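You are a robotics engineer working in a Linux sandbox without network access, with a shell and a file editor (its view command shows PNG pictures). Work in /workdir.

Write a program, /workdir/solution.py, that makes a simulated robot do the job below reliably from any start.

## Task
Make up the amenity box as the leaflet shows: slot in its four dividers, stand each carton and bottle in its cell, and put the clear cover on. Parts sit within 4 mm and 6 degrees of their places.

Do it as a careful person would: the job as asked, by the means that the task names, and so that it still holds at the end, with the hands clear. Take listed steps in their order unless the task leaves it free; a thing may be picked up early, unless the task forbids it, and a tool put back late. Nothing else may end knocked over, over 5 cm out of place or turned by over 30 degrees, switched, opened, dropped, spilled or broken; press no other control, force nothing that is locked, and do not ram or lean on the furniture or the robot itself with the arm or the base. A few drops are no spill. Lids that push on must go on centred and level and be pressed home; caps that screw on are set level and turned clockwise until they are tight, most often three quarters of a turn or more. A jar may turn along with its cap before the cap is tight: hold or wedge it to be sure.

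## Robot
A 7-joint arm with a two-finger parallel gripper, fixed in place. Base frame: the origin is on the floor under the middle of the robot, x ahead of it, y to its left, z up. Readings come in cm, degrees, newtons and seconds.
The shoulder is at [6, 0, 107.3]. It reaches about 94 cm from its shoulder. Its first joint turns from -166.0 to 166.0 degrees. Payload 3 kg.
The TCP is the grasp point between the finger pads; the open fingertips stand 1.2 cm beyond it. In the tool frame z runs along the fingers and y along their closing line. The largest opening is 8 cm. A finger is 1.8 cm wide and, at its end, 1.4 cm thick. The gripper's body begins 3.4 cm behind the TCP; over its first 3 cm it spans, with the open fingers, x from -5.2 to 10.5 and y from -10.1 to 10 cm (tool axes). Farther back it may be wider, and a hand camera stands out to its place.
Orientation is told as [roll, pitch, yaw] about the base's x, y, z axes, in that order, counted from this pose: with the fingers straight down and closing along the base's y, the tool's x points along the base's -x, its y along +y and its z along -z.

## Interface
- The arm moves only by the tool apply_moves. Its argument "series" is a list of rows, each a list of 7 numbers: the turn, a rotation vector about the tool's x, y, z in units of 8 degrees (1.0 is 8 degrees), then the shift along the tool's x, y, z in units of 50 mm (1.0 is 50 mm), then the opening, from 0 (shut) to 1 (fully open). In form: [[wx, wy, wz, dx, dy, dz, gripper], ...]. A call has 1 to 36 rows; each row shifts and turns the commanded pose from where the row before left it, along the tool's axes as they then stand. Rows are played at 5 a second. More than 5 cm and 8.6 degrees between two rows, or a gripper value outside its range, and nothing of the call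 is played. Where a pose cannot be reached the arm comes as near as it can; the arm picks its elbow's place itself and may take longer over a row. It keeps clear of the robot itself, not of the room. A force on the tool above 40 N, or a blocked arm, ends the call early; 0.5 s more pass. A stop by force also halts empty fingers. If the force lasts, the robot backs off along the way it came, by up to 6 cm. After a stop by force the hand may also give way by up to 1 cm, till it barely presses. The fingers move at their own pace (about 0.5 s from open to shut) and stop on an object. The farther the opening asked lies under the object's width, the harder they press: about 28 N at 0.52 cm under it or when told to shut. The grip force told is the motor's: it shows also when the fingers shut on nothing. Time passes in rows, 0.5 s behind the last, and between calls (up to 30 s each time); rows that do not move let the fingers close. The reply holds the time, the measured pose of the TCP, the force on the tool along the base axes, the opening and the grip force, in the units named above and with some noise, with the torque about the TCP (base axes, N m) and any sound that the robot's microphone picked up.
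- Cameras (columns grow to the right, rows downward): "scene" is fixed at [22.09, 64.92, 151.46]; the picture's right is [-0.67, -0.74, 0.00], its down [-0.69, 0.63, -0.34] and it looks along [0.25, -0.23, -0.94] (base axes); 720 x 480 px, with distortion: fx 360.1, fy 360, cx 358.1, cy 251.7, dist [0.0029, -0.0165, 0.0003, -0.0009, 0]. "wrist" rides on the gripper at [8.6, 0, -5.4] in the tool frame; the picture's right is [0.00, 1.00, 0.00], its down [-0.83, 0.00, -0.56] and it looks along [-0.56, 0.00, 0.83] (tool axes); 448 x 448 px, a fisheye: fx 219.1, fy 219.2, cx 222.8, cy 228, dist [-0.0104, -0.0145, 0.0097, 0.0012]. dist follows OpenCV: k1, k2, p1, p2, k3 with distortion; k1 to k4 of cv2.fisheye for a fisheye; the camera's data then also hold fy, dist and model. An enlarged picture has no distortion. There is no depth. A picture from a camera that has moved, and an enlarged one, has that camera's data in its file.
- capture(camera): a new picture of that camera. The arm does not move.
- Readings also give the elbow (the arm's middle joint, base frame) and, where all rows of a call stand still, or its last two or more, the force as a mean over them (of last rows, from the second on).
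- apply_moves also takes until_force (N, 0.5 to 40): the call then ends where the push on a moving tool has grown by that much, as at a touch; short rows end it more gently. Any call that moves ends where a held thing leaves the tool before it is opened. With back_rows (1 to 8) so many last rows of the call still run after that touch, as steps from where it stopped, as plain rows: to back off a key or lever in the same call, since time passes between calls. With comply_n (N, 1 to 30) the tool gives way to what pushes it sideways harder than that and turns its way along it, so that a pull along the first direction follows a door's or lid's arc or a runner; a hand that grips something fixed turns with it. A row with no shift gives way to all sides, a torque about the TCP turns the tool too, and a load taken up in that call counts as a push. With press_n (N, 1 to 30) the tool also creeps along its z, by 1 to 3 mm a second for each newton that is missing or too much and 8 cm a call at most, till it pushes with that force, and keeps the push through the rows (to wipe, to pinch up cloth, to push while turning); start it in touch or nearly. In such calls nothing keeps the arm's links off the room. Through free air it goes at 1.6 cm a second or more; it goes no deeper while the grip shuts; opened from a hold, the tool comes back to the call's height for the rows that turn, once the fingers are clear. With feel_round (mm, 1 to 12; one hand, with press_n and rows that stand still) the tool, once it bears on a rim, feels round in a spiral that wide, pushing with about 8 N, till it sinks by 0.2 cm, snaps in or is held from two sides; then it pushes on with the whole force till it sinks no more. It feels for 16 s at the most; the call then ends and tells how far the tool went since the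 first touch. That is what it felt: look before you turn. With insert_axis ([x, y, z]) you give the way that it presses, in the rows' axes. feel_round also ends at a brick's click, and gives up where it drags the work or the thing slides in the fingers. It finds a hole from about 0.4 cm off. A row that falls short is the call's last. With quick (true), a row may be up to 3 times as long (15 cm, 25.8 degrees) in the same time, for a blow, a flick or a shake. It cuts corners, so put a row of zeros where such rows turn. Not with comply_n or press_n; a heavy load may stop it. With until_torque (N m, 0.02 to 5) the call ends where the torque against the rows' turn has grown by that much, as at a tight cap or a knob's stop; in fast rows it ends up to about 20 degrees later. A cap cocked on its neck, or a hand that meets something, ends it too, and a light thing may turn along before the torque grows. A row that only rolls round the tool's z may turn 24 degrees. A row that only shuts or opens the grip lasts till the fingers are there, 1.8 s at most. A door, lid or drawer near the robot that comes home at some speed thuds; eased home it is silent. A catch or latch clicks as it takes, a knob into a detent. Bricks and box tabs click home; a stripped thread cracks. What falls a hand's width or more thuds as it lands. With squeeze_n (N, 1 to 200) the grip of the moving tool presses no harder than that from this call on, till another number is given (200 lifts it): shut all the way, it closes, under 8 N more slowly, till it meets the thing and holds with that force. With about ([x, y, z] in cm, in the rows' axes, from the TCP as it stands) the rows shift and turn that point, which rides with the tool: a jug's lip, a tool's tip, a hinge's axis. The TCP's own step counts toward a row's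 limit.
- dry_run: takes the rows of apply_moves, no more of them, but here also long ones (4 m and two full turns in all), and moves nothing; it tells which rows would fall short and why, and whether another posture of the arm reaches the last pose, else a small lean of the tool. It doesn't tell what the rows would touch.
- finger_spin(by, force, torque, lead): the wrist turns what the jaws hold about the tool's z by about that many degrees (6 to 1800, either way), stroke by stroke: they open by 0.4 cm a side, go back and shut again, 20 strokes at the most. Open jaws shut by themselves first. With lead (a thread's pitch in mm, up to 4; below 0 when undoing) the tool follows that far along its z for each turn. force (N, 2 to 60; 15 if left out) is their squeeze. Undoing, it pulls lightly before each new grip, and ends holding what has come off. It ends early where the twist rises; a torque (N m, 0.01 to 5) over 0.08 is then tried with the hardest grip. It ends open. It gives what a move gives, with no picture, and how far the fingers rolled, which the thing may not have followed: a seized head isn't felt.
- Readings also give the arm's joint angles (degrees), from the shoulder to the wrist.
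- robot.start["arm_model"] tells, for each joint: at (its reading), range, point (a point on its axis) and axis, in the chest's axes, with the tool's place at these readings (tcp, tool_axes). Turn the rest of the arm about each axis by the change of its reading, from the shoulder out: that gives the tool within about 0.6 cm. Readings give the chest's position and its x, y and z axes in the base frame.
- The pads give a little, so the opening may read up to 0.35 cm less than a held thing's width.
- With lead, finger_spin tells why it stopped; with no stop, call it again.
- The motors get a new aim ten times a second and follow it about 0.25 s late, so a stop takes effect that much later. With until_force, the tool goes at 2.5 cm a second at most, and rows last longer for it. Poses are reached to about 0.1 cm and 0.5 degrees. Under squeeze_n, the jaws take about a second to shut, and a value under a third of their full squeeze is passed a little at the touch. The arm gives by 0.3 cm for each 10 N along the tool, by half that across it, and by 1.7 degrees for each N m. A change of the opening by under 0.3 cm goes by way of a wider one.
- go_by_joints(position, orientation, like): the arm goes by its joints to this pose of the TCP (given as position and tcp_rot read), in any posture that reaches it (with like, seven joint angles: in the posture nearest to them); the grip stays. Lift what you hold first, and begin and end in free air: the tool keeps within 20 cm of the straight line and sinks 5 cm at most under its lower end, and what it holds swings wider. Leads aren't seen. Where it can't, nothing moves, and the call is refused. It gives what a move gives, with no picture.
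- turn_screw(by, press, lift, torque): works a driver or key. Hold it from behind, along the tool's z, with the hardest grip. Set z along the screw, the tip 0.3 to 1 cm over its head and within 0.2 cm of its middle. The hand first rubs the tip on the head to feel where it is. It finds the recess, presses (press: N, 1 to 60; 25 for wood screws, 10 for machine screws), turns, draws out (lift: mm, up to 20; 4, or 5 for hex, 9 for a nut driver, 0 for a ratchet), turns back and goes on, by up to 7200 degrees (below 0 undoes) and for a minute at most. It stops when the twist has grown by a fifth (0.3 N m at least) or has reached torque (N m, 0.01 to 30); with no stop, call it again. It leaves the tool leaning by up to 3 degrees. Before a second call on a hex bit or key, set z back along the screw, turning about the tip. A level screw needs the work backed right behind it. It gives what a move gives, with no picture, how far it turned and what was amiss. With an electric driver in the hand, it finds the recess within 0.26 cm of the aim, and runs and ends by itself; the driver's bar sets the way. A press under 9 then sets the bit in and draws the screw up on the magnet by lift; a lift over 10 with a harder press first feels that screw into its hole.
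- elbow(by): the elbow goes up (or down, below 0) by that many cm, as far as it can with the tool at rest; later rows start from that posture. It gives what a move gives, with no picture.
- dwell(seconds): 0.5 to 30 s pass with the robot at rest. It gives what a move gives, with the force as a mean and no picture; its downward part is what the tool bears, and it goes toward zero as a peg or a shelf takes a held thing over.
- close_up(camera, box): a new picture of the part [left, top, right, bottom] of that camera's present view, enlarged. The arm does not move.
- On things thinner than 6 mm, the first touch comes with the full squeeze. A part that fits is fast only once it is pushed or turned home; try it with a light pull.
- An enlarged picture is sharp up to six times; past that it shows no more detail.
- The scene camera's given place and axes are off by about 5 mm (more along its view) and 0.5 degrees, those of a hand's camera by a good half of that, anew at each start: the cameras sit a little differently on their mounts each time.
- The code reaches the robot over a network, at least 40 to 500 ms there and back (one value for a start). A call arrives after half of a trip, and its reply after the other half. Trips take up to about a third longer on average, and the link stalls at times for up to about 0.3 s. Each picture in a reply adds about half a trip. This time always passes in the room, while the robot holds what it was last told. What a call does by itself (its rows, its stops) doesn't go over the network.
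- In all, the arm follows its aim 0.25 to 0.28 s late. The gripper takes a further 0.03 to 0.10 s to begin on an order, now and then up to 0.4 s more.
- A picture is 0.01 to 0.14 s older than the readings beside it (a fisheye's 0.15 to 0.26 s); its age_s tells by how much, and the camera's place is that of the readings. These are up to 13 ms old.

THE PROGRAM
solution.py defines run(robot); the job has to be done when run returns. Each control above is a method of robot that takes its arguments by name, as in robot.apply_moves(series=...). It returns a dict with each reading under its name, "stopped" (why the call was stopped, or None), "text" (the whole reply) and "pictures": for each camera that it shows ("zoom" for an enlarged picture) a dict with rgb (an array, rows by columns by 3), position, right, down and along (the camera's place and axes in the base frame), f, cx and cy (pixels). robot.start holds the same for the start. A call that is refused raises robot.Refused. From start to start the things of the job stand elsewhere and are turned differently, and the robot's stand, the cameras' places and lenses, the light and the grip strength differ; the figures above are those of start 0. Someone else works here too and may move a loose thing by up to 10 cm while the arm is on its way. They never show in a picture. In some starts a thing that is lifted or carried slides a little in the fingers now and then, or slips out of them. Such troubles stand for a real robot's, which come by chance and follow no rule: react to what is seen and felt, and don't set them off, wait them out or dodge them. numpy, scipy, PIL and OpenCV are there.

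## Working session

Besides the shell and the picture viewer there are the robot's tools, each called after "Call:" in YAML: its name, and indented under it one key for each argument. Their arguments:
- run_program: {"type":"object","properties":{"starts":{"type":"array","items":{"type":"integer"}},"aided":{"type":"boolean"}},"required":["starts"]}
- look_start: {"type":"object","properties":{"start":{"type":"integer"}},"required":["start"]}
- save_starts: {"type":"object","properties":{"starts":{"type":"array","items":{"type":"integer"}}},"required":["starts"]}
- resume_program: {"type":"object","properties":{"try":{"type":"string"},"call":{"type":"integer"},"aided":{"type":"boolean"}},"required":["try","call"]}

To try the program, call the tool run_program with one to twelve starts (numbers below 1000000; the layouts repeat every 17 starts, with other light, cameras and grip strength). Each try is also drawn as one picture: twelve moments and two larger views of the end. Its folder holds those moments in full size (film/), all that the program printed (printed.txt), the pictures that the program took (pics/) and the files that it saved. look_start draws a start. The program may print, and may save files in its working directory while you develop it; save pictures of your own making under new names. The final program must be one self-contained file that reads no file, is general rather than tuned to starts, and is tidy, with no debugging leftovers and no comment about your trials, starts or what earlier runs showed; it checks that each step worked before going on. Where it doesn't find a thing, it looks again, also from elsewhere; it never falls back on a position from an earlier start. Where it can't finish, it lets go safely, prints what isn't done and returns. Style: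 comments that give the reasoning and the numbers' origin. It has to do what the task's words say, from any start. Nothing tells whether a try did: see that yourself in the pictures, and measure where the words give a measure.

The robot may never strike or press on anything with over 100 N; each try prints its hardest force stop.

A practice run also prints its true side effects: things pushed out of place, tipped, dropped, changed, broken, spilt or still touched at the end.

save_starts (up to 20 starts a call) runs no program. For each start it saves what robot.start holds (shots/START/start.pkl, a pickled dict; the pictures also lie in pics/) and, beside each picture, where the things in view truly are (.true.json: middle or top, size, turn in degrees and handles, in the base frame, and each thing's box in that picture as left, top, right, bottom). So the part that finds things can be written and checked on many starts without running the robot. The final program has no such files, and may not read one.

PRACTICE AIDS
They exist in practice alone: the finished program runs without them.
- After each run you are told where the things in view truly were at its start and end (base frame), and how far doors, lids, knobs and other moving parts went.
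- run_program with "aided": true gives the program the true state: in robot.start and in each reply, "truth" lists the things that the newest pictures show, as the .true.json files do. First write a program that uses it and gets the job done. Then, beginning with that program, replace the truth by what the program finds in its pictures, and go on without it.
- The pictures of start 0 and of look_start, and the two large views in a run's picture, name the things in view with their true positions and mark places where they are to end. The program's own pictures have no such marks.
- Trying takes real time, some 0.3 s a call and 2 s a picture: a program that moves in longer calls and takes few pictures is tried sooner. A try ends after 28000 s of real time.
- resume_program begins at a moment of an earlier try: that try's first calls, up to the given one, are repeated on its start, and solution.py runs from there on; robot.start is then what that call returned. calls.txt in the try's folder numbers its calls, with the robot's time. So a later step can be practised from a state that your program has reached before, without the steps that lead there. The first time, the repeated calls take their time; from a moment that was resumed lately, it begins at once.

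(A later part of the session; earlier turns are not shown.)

View /workdir/dev/ov0.png

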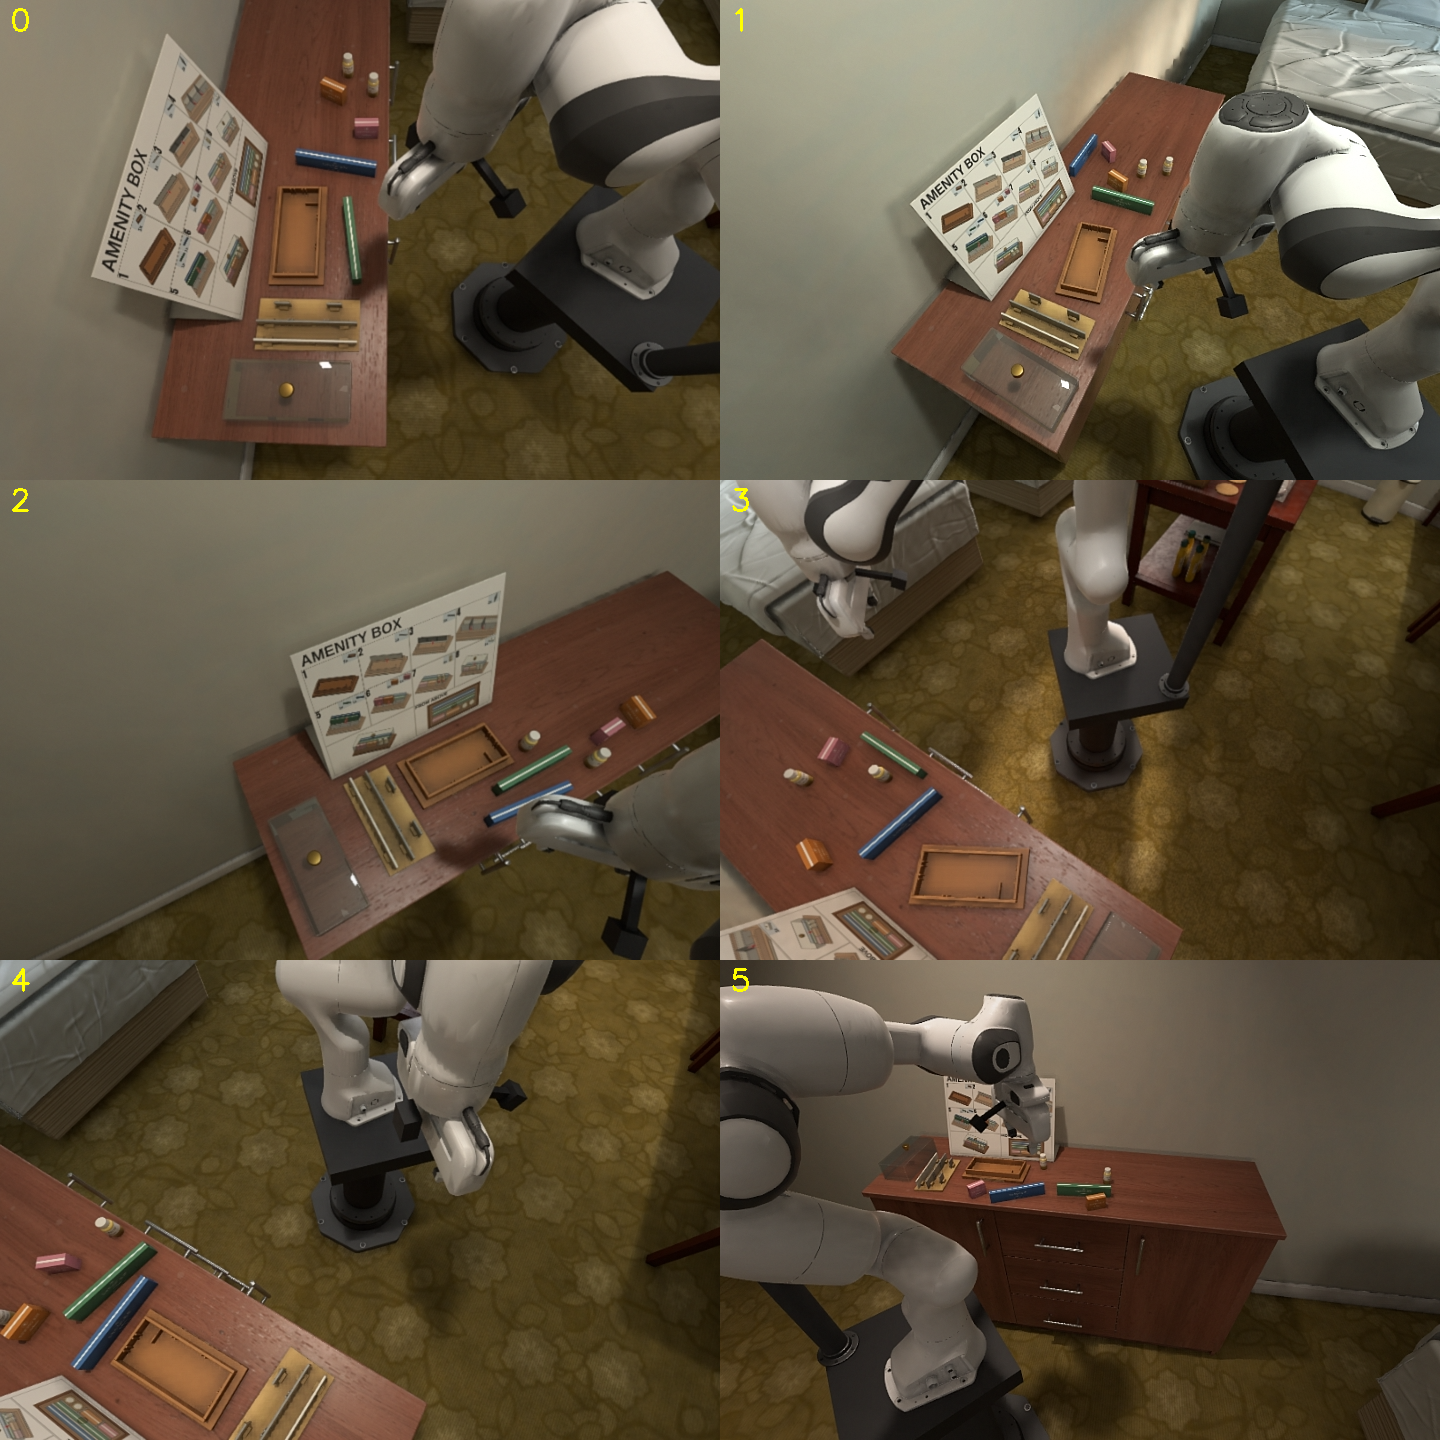

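View /workdir/dev/ov1.png

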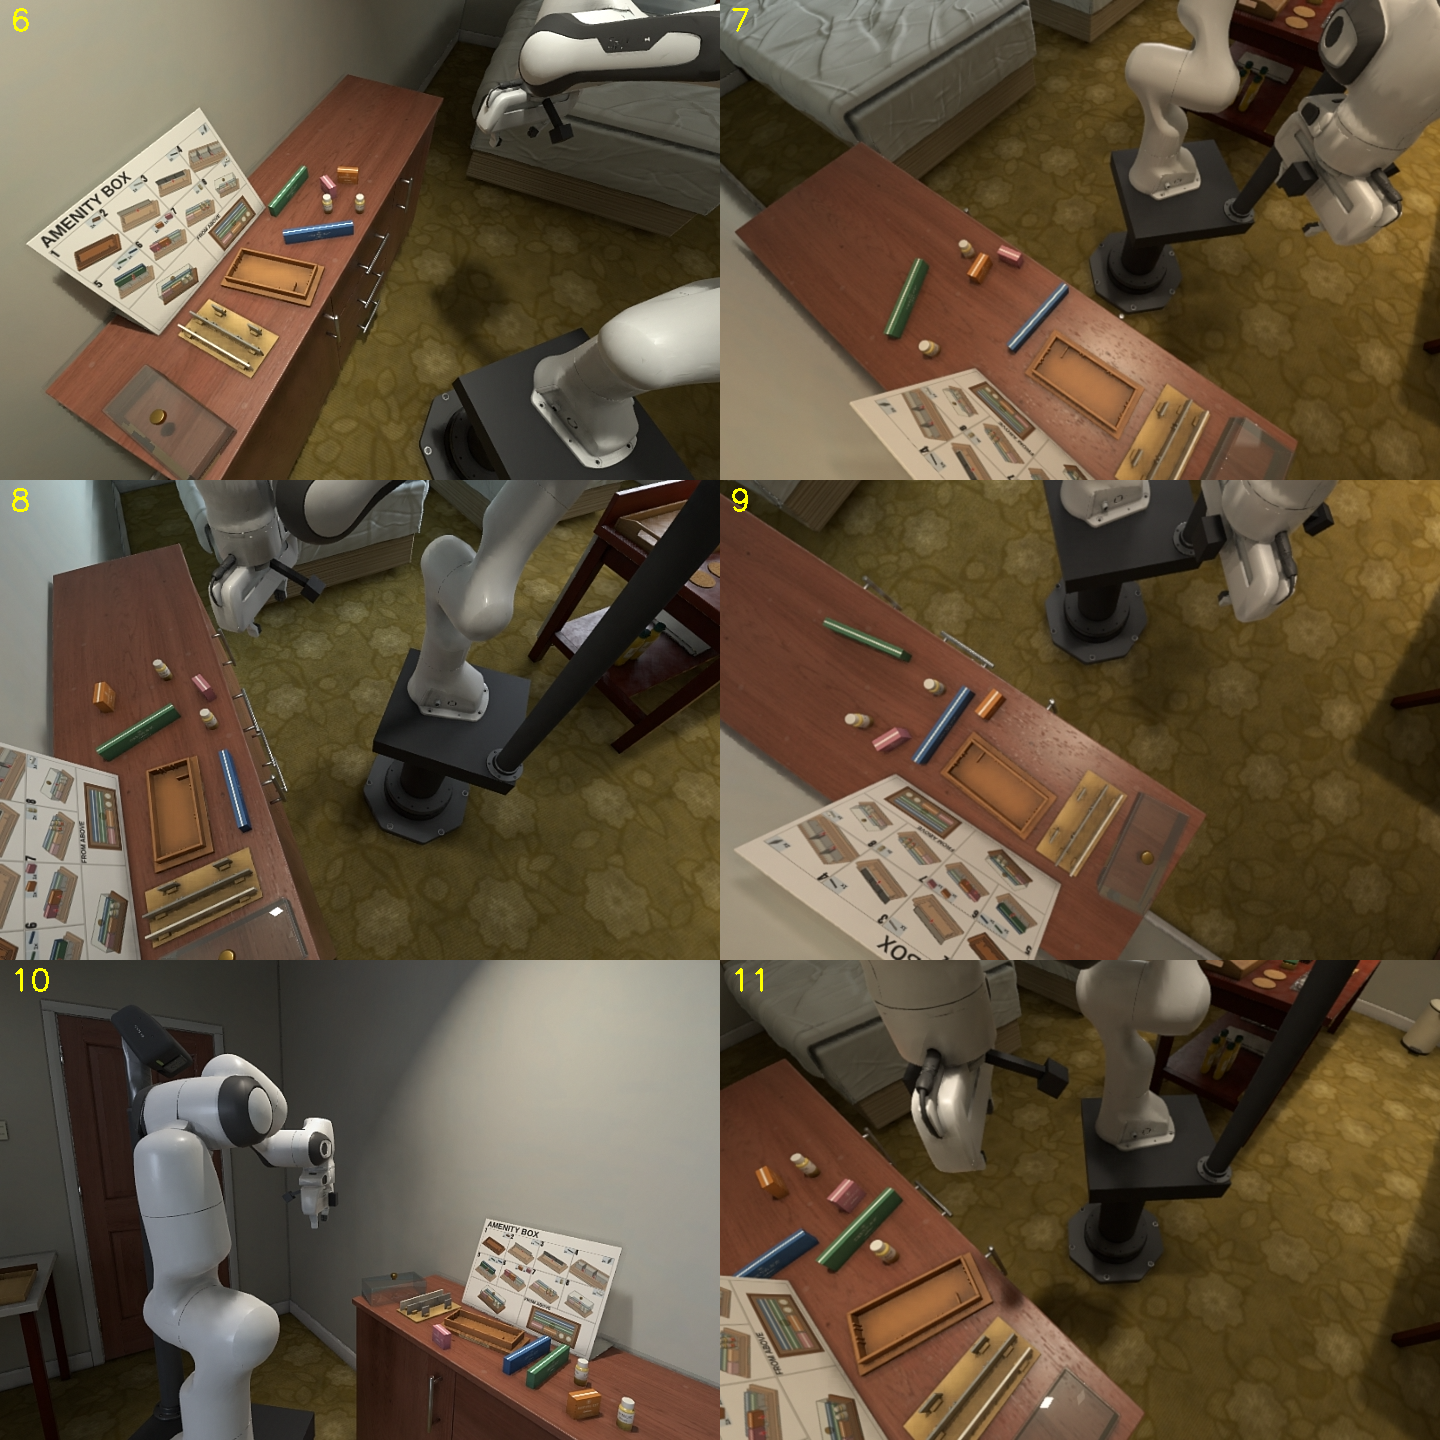

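View /workdir/dev/ov2.png

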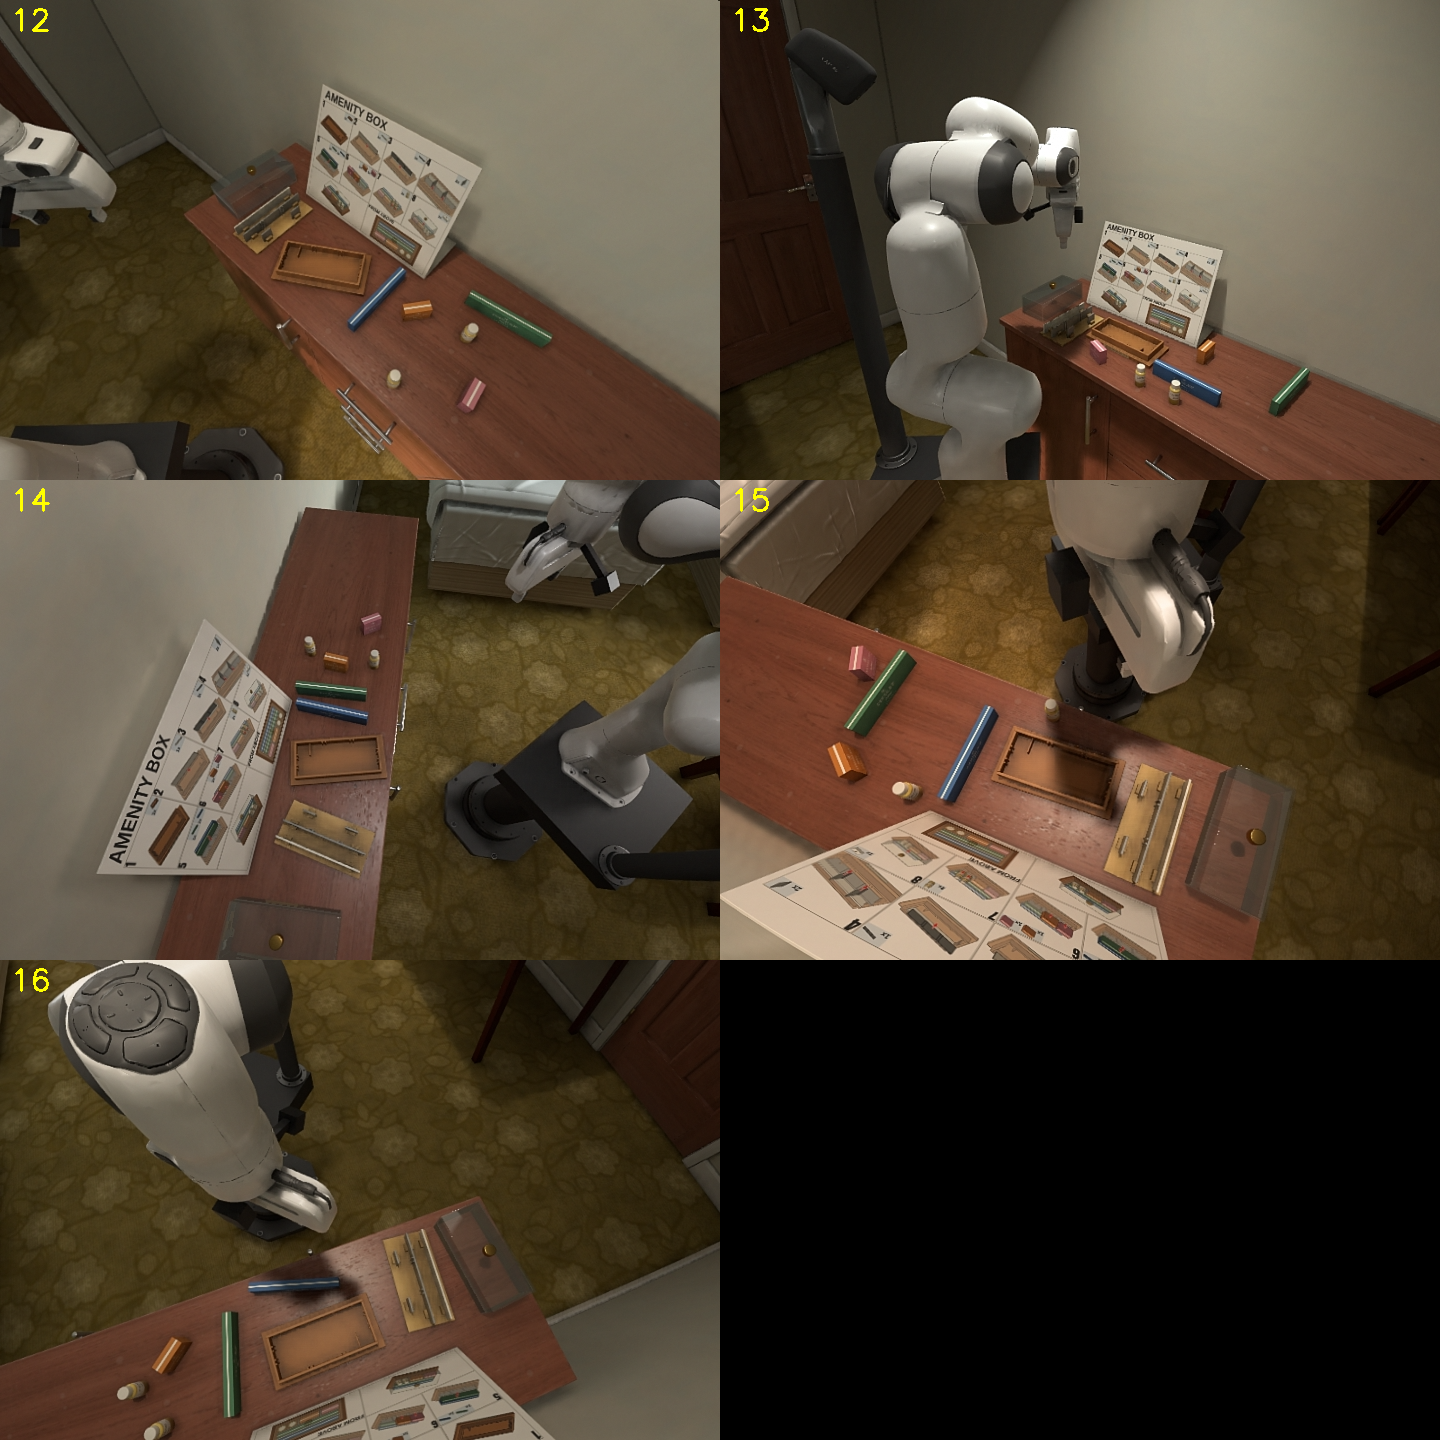

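```bash
cd /workdir; cat > solution.py <<'E'
import numpy as np, cv2
def run(robot):
    print([m for m in dir(robot) if not m.startswith('_')])
    print(robot.start.keys())
    if 'truth' in robot.start: print(robot.start['truth'])
    for box in ([280,80,520,320],[290,130,400,240],[380,100,510,200],[300,200,420,290],[400,160,500,260],[390,230,520,340],[330,280,440,400]):
        r=robot.close_up(camera='scene',box=box)
        p=r['pictures']['zoom']
        print({k:(v if k!='rgb' else v.shape) for k,v in p.items()})
        print(r['text'])
E
```

```text
(no output)
```

Call:
run_program:
  starts: [2]
  aided: true

```text
start 2: the program ran to its end; ended at 1 s after 7 calls; force stops 0; side effects: none; picture: runs/003_start2/film.png
truly, at the start (base frame, cm): amenity box middle [58.3, 54.7, 81.7], turned -46.0 degrees; plain long divider middle [40.5, 68.1, 82.2], turned 44.0 degrees; grooved long divider middle [43.0, 65.5, 82.2], turned 44.0 degrees; short divider middle [41.7, 59.6, 82.2], turned 44.0 degrees; short divider middle [48.9, 66.6, 82.2], turned 44.0 degrees; dental kit carton middle [53.1, 39.5, 82.0], turned 129.0 degrees; dental kit carton middle [60.7, 39.3, 82.0], turned -45.0 degrees; shower cap carton middle [75.0, 24.1, 82.3], turned 138.0 degrees; sewing kit carton middle [82.3, 17.4, 82.3], turned -148.0 degrees; lotion bottle middle [67.1, 26.7, 82.9], turned -114.0 degrees; lotion bottle middle [66.9, 40.7, 82.9], turned -114.0 degrees; clear cover middle [30.2, 75.4, 84.4], turned 46.0 degrees; divider rack middle [42.9, 65.6, 80.8], turned -46.0 degrees; leaflet middle [67.0, 69.1, 94.3], turned -45.0 degrees
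truly, at the end (base frame, cm): amenity box middle [58.3, 54.7, 81.7], turned -46.0 degrees; plain long divider middle [40.5, 68.1, 82.2], turned 44.0 degrees; grooved long divider middle [43.0, 65.5, 82.2], turned 44.0 degrees; short divider middle [41.7, 59.6, 82.2], turned 44.0 degrees; short divider middle [48.9, 66.6, 82.2], turned 44.0 degrees; dental kit carton middle [53.1, 39.5, 82.0], turned 129.0 degrees; dental kit carton middle [60.7, 39.3, 82.0], turned -45.0 degrees; shower cap carton middle [75.0, 24.1, 82.3], turned 138.0 degrees; sewing kit carton middle [82.3, 17.4, 82.3], turned -148.0 degrees; lotion bottle middle [67.1, 26.7, 82.9], turned -114.0 degrees; lotion bottle middle [66.9, 40.7, 82.9], turned -114.0 degrees; clear cover middle [30.2, 75.4, 84.4], turned 46.0 degrees; divider rack middle [42.9, 65.6, 80.8], turned -46.0 degrees; leaflet middle [67.0, 69.1, 94.3], turned -45.0 degrees
, 'centre': [30.2, 75.4, 84.4], 'size': [21.2, 10.0, 8.8], 'yaw': 46.0, 'tilt': 0, 'foot_top_z': [80.0, 88.8]}, {'name': 'divider rack', 'centre': [42.9, 65.6, 80.8], 'size': [10.0, 20.0, 1.6], 'yaw': -46.0, 'tilt': 0, 'foot_top_z': [80.0, 81.6]}, {'name': 'leaflet', 'centre': [67.0, 69.1, 94.3], 'size': [42.0, 14.5, 28.7], 'yaw': -45.0, 'tilt': 0, 'foot_top_z': [80.0, 108.7]}]
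{'position': array([ 22.17,  65.05, 151.48]), 'right': array([ 0.3024, -0.9532,  0.    ]), 'down': array([-0.8344, -0.2647, -0.4835]), 'along': array([ 0.4608,  0.1462, -0.8754]), 'f': 706.0, 'cx': 275.2, 'cy': 345.1, 'age_s': 0.086, 'rgb': (482, 720, 3)}
2.00 times; it has an f, cx and cy of its own
{'position': array([ 22.17,  65.05, 151.48]), 'right': array([ 0.3024, -0.9532,  0.    ]), 'down': array([-0.8344, -0.2647, -0.4835]), 'along': array([ 0.4608,  0.1462, -0.8754]), 'f': 1544.4, 'cx': 417.1, 'cy': 533.5, 'age_s': 0.092, 'rgb': (482, 720, 3)}
4.38 times; it has an f, cx and cy of its own
{'position': array([ 22.17,  65.05, 151.48]), 'right': array([ 0.3024, -0.9532,  0.    ]), 'down': array([-0.8344, -0.2647, -0.4835]), 'along': array([ 0.4608,  0.1462, -0.8754]), 'f': 1693.4, 'cx': -58.6, 'cy': 730.6, 'age_s': 0.085, 'rgb': (482, 720, 3)}
4.80 times; it has an f, cx and cy of its own
{'position': array([ 22.17,  65.05, 151.48]), 'right': array([ 0.3024, -0.9532,  0.    ]), 'down': array([-0.8344, -0.2647, -0.4835]), 'along': array([ 0.4608,  0.1462, -0.8754]), 'f': 1887.3, 'cx': 349.5, 'cy': 276.9, 'age_s': 0.074, 'rgb': (482, 720, 3)}
5.35 times; it has an f, cx and cy of its own
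{'position': array([ 22.17,  65.05, 151.48]), 'right': array([ 0.3024, -0.9532,  0.    ]), 'down': array([-0.8344, -0.2647, -0.4835]), 'along': array([ 0.4608,  0.1462, -0.8754]), 'f': 1697.9, 'cx': -83.3, 'cy': 442.2, 'age_s': 0.07, 'rgb': (482, 720, 3)}
4.82 times; it has an f, cx and cy of its own
{'position': array([ 22.17,  65.05, 151.48]), 'right': array([ 0.3024, -0.9532,  0.    ]), 'down': array([-0.8344, -0.2647, -0.4835]), 'along': array([ 0.4608,  0.1462, -0.8754]), 'f': 1543.1, 'cx': -64.9, 'cy': 95.2, 'age_s': 0.076, 'rgb': (482, 720, 3)}
4.38 times; it has an f, cx and cy of its own
{'position': array([ 22.17,  65.05, 151.48]), 'right': array([ 0.3024, -0.9532,  0.    ]), 'down': array([-0.8344, -0.2647, -0.4835]), 'along': array([ 0.4608,  0.1462, -0.8754]), 'f': 1415.2, 'cx': 251.7, 'cy': -113.6, 'age_s': 0.103, 'rgb': (482, 720, 3)}
4.01 times; it has an f, cx and cy of its own
```

```bash
cd /workdir; ls -R runs/003_start2; head -c 1500 runs/003_start2/printed.txt; cat runs/003_start2/calls.txt; cd runs/003_start2/pics; python3 -c "
import cv2,glob,numpy as np
f=sorted(glob.glob('*zoom*.png'));print(f)
i=[cv2.imread(x) for x in f]
cv2.imwrite('/workdir/dev/a.png',np.vstack([np.hstack(i[1:3]),np.hstack(i[3:5]),np.hstack(i[5:7])]))"
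```

```text
runs/003_start2:
calls.txt
film
film.png
pics
printed.txt
solution.py

runs/003_start2/film:
00_0s.png
01_0s.png
02_0s.png
03_0s.png
04_0s.png
05_0s.png
06_1s.png
07_1s.png
08_1s.png
09_1s.png
10_1s.png
11_1s.png

runs/003_start2/pics:
000_scene.json
000_scene.png
000_wrist.json
000_wrist.png
001_zoom.json
001_zoom.png
002_zoom.json
002_zoom.png
003_zoom.json
003_zoom.png
004_zoom.json
004_zoom.png
005_zoom.json
005_zoom.png
006_zoom.json
006_zoom.png
007_zoom.json
007_zoom.png
['Refused', 'start']
dict_keys(['stopped', 'text', 'clock', 'position', 'tcp_rot', 'contact_force', 'torque', 'gripper_width', 'gripper_force', 'joint angles', 'elbow', 'chest position', 'chest axes', 'truth', 'pictures', 'arm_model'])
[{'name': 'amenity box', 'centre': [58.3, 54.7, 81.7], 'size': [22.8, 11.2, 3.4], 'yaw': -46.0, 'tilt': 0, 'foot_top_z': [80.0, 83.4]}, {'name': 'plain long divider', 'centre': [40.5, 68.1, 82.2], 'size': [19.1, 0.4, 3.2], 'yaw': 44.0, 'tilt': 0, 'foot_top_z': [80.6, 83.8]}, {'name': 'grooved long divider', 'centre': [43.0, 65.5, 82.2], 'size': [19.1, 0.7, 3.2], 'yaw': 44.0, 'tilt': 0, 'foot_top_z': [80.6, 83.8]}, {'name': 'short divider', 'centre': [41.7, 59.6, 82.2], 'size': [3.0, 0.4, 3.2], 'yaw': 44.0, 'tilt': 0, 'foot_top_z': [80.6, 83.8]}, {'name': 'short divider', 'centre': [48.9, 66.6, 82.2], 'size': [3.0, 0.4, 3.2], 'yaw': 44.0, 'tilt': 0, 'foot_top_z': [80.6, 83.8]}, {'name': 'dental kit carton', 'centre': [53.1, 39.5, 82.0], 'size': [18.3, 1.8, 4.0], 'yaw': 129.0, 'tilt': 0, 'foot_top_z': [80.0, 84.0]}, {'name': 'dental kit carton', 'centre': [60.7, 39.3, 82.0], 'size': [18.3, 1.8, 4.0], 'yaw': -45.0, 'tilt': 0, 'foot_top_z': [80.0, 84.0]}, {'name': 'shower cap carton', 'centre': [75.0, 24.1, 82.3], 'size': [5.5, 2.3, 4.6], 'yaw': 138.0, 'tilt':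 0, 'foot_top_z': [80.0, 84.6]}, {'name': 'sewing kit carton', 'centre': [82.3, 17.4, 82.3], 'size': [6.1, 2.3, 4.6], 'yaw': -148.0, 'tilt': 0, 'foot_top_z': [80.0, 84.6]}, {'name': 'lotion bo1 0.1 s close_up
2 0.2 s close_up
3 0.4 s close_up
4 0.6 s close_up
5 0.7 s close_up
6 0.8 s close_up
7 1.0 s close_up
['001_zoom.png', '002_zoom.png', '003_zoom.png', '004_zoom.png', '005_zoom.png', '006_zoom.png', '007_zoom.png']
```

View /workdir/dev/a.png

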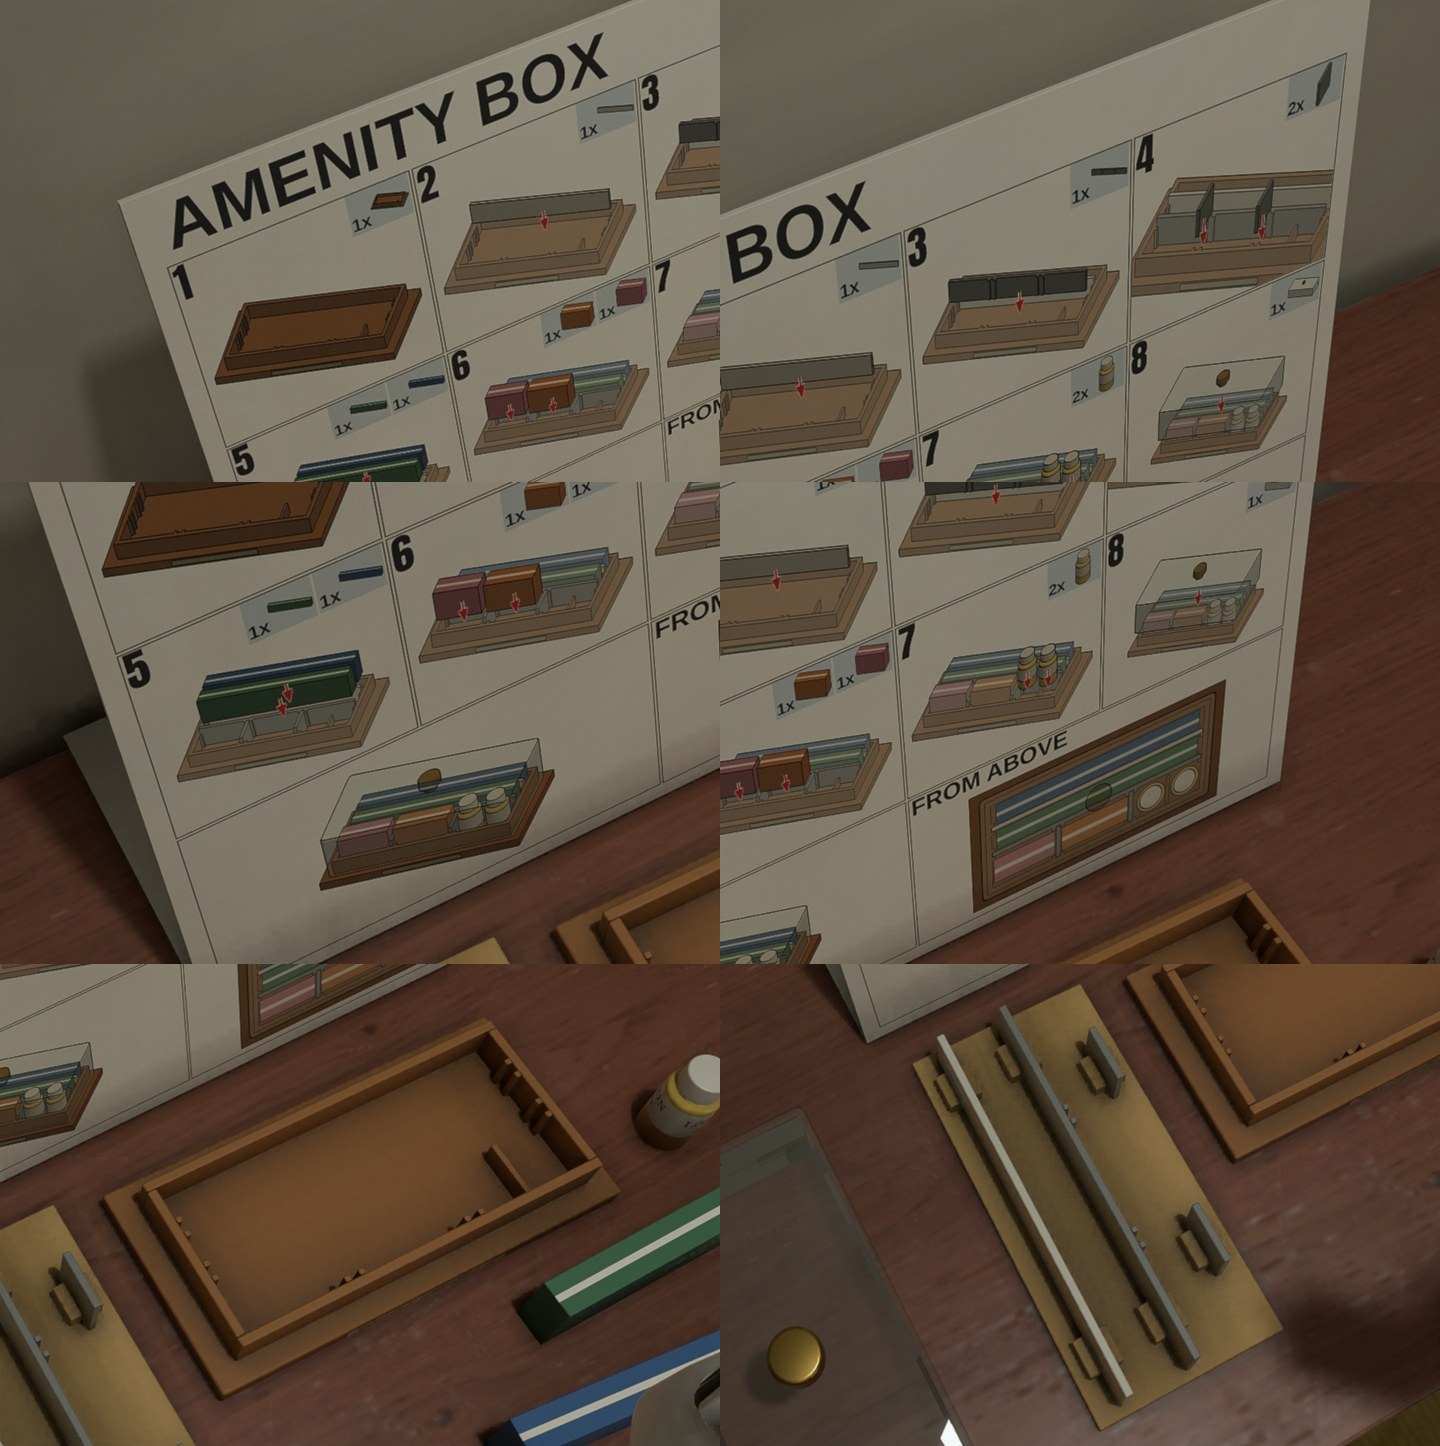

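View /workdir/runs/003_start2/film.png

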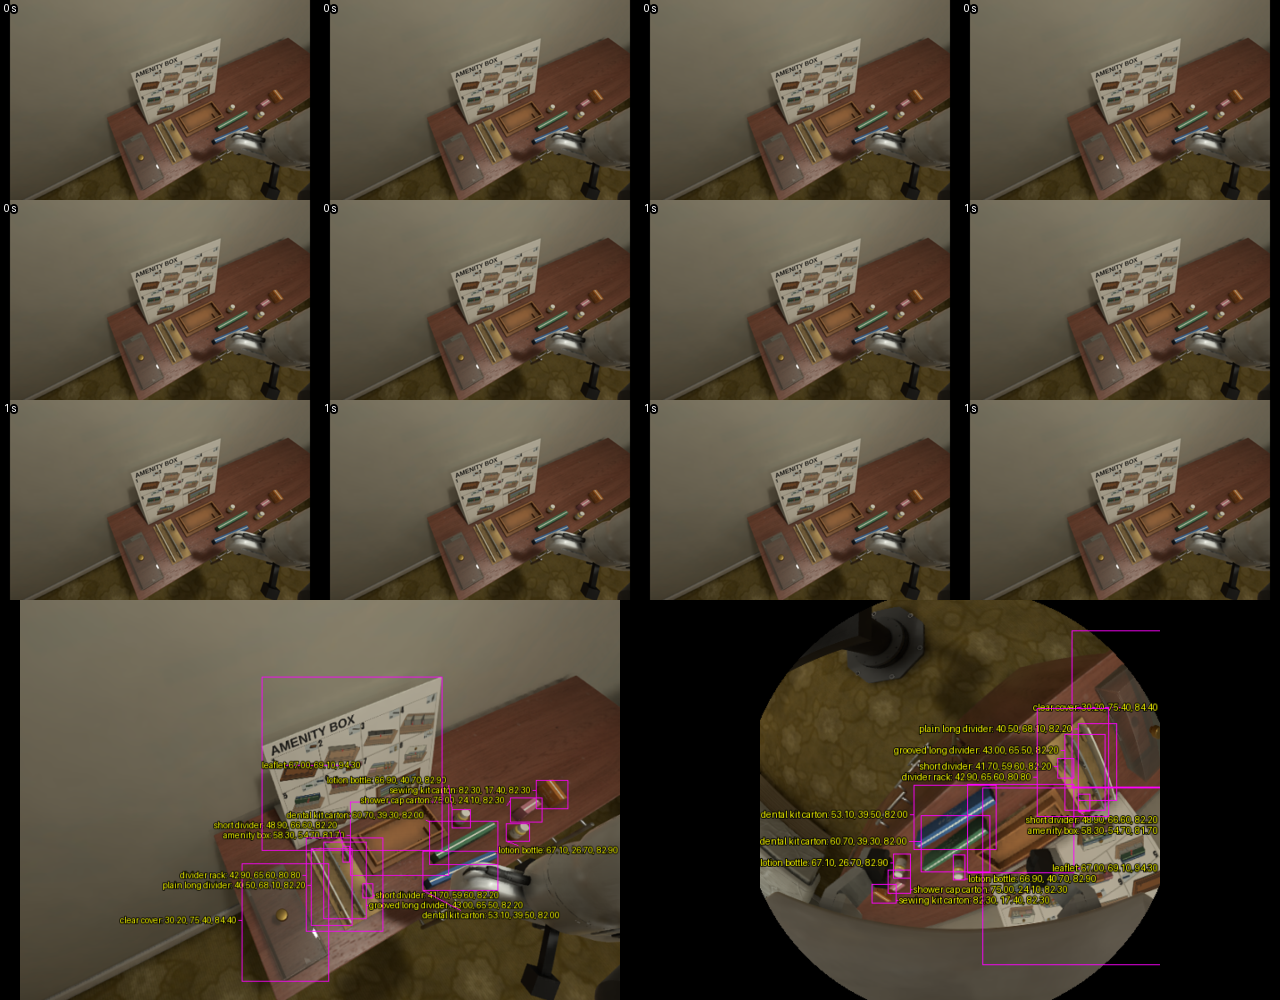

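```bash
cd /workdir; cat > dev/mini.py <<'E'
import numpy as np, cv2, time, pickle
from scipy.spatial.transform import Rotation as Rot
R0=np.diag([-1.,1,-1])
def rpy(r): return Rot.from_euler('xyz',r,degrees=True).as_matrix()@R0
class Arm:
    def __init__(s,robot):
        s.r=robot; s.last=robot.start; s.g=1.0; s.sync()
    def sync(s):
        s.p=np.array(s.last['position'],float); s.R=rpy(s.last['tcp_rot'])
    def move(s,p,R=None,g=None,step=4.,hold=0,**kw):
        R=s.R if R is None else R
        if g is not None: s.g=g
        p=np.array(p,float)
        w=Rot.from_matrix(s.R.T@R).as_rotvec()
        n=int(max(1,np.ceil(np.linalg.norm(p-s.p)/step),np.ceil(np.degrees(np.linalg.norm(w))/8)))
        rows=[];Rc=s.R.copy()
        for i in range(n):
            rows.append([*(np.degrees(w)/n/8),*(Rc.T@(p-s.p)/n/5),s.g]); Rc=Rc@Rot.from_rotvec(w/n).as_matrix()
        rows+=[[0]*6+[s.g]]*hold
        t=time.time()
        for k in range(0,len(rows),36):
            s.last=s.r.apply_moves(series=[[float(v) for v in r] for r in rows[k:k+36]],**kw)
        s.p,s.R=p,R
        L=s.last
        print('move',np.round(p,2),'err',np.round(np.array(L['position'])-p,2),np.round(np.degrees(Rot.from_matrix(rpy(L['tcp_rot'])@R.T).as_rotvec()),2),'F',L['contact_force'],'w',L['gripper_width'],L['stopped'],list(L.get('pictures',{})),'t',L['clock'],round(time.time()-t,2))
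        if L['stopped']: s.sync()
        return L
def proj_fish(c,P):
    d=np.array(P)-c['position']; x,y,z=d@c['right'],d@c['down'],d@c['along']
    r=np.hypot(x,y); th=np.arctan2(r,z); k=c['dist']
    td=th*(1+k[0]*th**2+k[1]*th**4+k[2]*th**6+k[3]*th**8)
    return np.array([c['cx']+c['f']*td*x/r,c['cy']+c['fy']*td*y/r])
E
cat dev/mini.py > solution.py; cat >> solution.py <<'E'
def run(robot):
    a=Arm(robot)
    T={t['name']:t for t in robot.start['truth']}
    b=T['amenity box']; c=np.array(b['centre'])
    L=a.move([c[0]-6,c[1]-6,100],rpy([0,0,44]))
    print(L['text'])
    L=a.move([c[0]-6,c[1]-6,100],rpy([0,0,44]),hold=2)
    print(L['text'])
    t=time.time(); r=robot.capture(camera='wrist'); print(time.time()-t, r['text'], r.keys())
    w=r['pictures']['wrist']; print({k:(v if k!='rgb' else v.shape) for k,v in w.items()})
    for box in ([0,0,448,448],[74,74,374,374],[124,24,324,224],[174,174,274,274],[300,100,400,200],[200,200,260,260],[100,100,300,200]):
        t=time.time()
        try:
            r=robot.close_up(camera='wrist',box=box)
        except robot.Refused as e:
            print('refused',e); continue
        p=r['pictures']['zoom']
        print(box,{k:(v if k!='rgb' else v.shape) for k,v in p.items()},r['text'],time.time()-t,list(r.keys()))
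    r=robot.dry_run(series=[[0,0,0,-4,0,0,1],[0,0,0,-4,0,0,1]]); print(r)
    r=robot.dwell(seconds=0.5); print(r['text'])
    r=robot.go_by_joints(position=[c[0]-6,c[1]-6,95],orientation=[0,0,-45]); print(r['text'])
E
```

```text
(no output)
```

Call:
run_program:
  starts: [2]
  aided: true

```text
start 2: the program ran to its end; ended at 8 s after 13 calls; force stops 0; side effects: none; picture: runs/004_start2/film.png
truly, at the start (base frame, cm): amenity box middle [58.3, 54.7, 81.7], turned -46.0 degrees; plain long divider middle [40.5, 68.1, 82.2], turned 44.0 degrees; grooved long divider middle [43.0, 65.5, 82.2], turned 44.0 degrees; short divider middle [41.7, 59.6, 82.2], turned 44.0 degrees; short divider middle [48.9, 66.6, 82.2], turned 44.0 degrees; dental kit carton middle [53.1, 39.5, 82.0], turned 129.0 degrees; dental kit carton middle [60.7, 39.3, 82.0], turned -45.0 degrees; shower cap carton middle [75.0, 24.1, 82.3], turned 138.0 degrees; sewing kit carton middle [82.3, 17.4, 82.3], turned -148.0 degrees; lotion bottle middle [67.1, 26.7, 82.9], turned -114.0 degrees; lotion bottle middle [66.9, 40.7, 82.9], turned -114.0 degrees; clear cover middle [30.2, 75.4, 84.4], turned 46.0 degrees; divider rack middle [42.9, 65.6, 80.8], turned -46.0 degrees; leaflet middle [67.0, 69.1, 94.3], turned -45.0 degrees
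truly, at the end (base frame, cm): amenity box middle [58.3, 54.7, 81.7], turned -46.0 degrees; plain long divider middle [40.5, 68.1, 82.2], turned 44.0 degrees; grooved long divider middle [43.0, 65.5, 82.2], turned 44.0 degrees; short divider middle [41.7, 59.6, 82.2], turned 44.0 degrees; short divider middle [48.9, 66.6, 82.2], turned 44.0 degrees; dental kit carton middle [53.1, 39.5, 82.0], turned 129.0 degrees; dental kit carton middle [60.7, 39.3, 82.0], turned -45.0 degrees; shower cap carton middle [75.0, 24.1, 82.3], turned 138.0 degrees; sewing kit carton middle [82.3, 17.4, 82.3], turned -148.0 degrees; lotion bottle middle [67.1, 26.7, 82.9], turned -114.0 degrees; lotion bottle middle [66.9, 40.7, 82.9], turned -114.0 degrees; clear cover middle [30.2, 75.4, 84.4], turned 46.0 degrees; divider rack middle [42.9, 65.6, 80.8], turned -46.0 degrees; leaflet middle [67.0, 69.1, 94.3], turned -45.0 degrees; top amenity cupboard drawer middle [74.5, 32.1, 63.0], slid to 0.0 (shut 0.0, open 30.8)
truly, parts that move: top amenity cupboard drawer slides from 0 (shut) to 308 (open) mm: 0 at the start, 0 to 0 on the way, 0 at the end
68.1, 82.2], 'size': [19.1, 0.4, 3.2], 'yaw': 44.0, 'tilt': 0, 'foot_top_z': [80.6, 83.8]}, {'name': 'grooved long divider', 'centre': [43.0, 65.5, 82.2], 'size': [19.1, 0.7, 3.2], 'yaw': 44.0, 'tilt': 0, 'foot_top_z': [80.6, 83.8]}, {'name': 'short divider', 'centre': [41.7, 59.6, 82.2], 'size': [3.0, 0.4, 3.2], 'yaw': 44.0, 'tilt': 0, 'foot_top_z': [80.6, 83.8]}, {'name': 'short divider', 'centre': [48.9, 66.6, 82.2], 'size': [3.0, 0.4, 3.2], 'yaw': 44.0, 'tilt': 0, 'foot_top_z': [80.6, 83.8]}, {'name': 'dental kit carton', 'centre': [53.1, 39.5, 82.0], 'size': [18.3, 1.8, 4.0], 'yaw': 129.0, 'tilt': 0, 'foot_top_z': [80.0, 84.0]},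 {'name': 'dental kit carton', 'centre': [60.7, 39.3, 82.0], 'size': [18.3, 1.8, 4.0], 'yaw': -45.0, 'tilt': 0, 'foot_top_z': [80.0, 84.0]}, {'name': 'shower cap carton', 'centre': [75.0, 24.1, 82.3], 'size': [5.5, 2.3, 4.6], 'yaw': 138.0, 'tilt': 0, 'foot_top_z': [80.0, 84.6]}, {'name': 'sewing kit carton', 'centre': [82.3, 17.4, 82.3], 'size': [6.1, 2.3, 4.6], 'yaw': -148.0, 'tilt': 0, 'foot_top_z': [80.0, 84.6]}, {'name': 'lotion bottle', 'centre': [67.1, 26.7, 82.9], 'size': [2.6, 2.6, 5.9], 'yaw': -114.0, 'tilt': 0, 'foot_top_z': [80.0, 85.9]}, {'name': 'lotion bottle', 'centre': [66.9, 40.7, 82.9], 'size': [2.6, 2.6, 5.9], 'yaw': -114.0, 'tilt': 0, 'foot_top_z': [80.0, 85.9]}, {'name': 'clear cover', 'centre': [30.2, 75.4, 84.4], 'size': [21.2, 10.0, 8.8], 'yaw': 46.0, 'tilt': 0, 'foot_top_z': [80.0, 88.8]}, {'name': 'leaflet', 'centre': [67.0, 69.1, 94.3], 'size': [42.0, 14.5, 28.7], 'yaw': -45.0, 'tilt': 0, 'foot_top_z': [80.0, 108.7]}, {'name': 'divider rack', 'centre': [42.9, 65.6, 80.8], 'size': [10.0, 20.0, 1.6], 'yaw': -46.0, 'tilt': 0, 'foot_top_z': [80.0, 81.6]}], 'pictures': {}}
clock: 5.3
position: [52.21, 48.76, 99.9]
tcp_rot: [-0.2, -0.1, 43.9]
contact_force: [-0.3, -0.4, 0.3]
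mean force: [0.18, -0.24, 0.21]
torque: [-0.03, 0.02, 0.0]
gripper_width: 8.03
gripper_force: 0.1
joint angles: [45.3, 25.2, 1.5, 94.5, -1.0, 60.3, 3.2]
elbow: [20.72, 15.22, 132.11]
chest position: [-0.01, 0.01, 107.29]
chest axes: [[1.0, 0.0, 0.0], [0.0, 1.0, 0.0], [0.0, 0.0, 1.0]]
clock: 7.8
position: [52.31, 48.69, 95.05]
tcp_rot: [0.2, 0.0, -45.0]
contact_force: [-0.3, 0.3, -0.8]
torque: [-0.01, 0.01, 0.0]
gripper_width: 8.03
gripper_force: 0.1
joint angles: [86.5, 39.2, -49.0, 95.4, 33.2, 60.7, 72.2]
elbow: [13.71, 23.97, 128.17]
chest position: [-0.01, 0.01, 107.29]
chest axes: [[1.0, 0.0, 0.0], [0.0, 1.0, 0.0], [0.0, 0.0, 1.0]]
```

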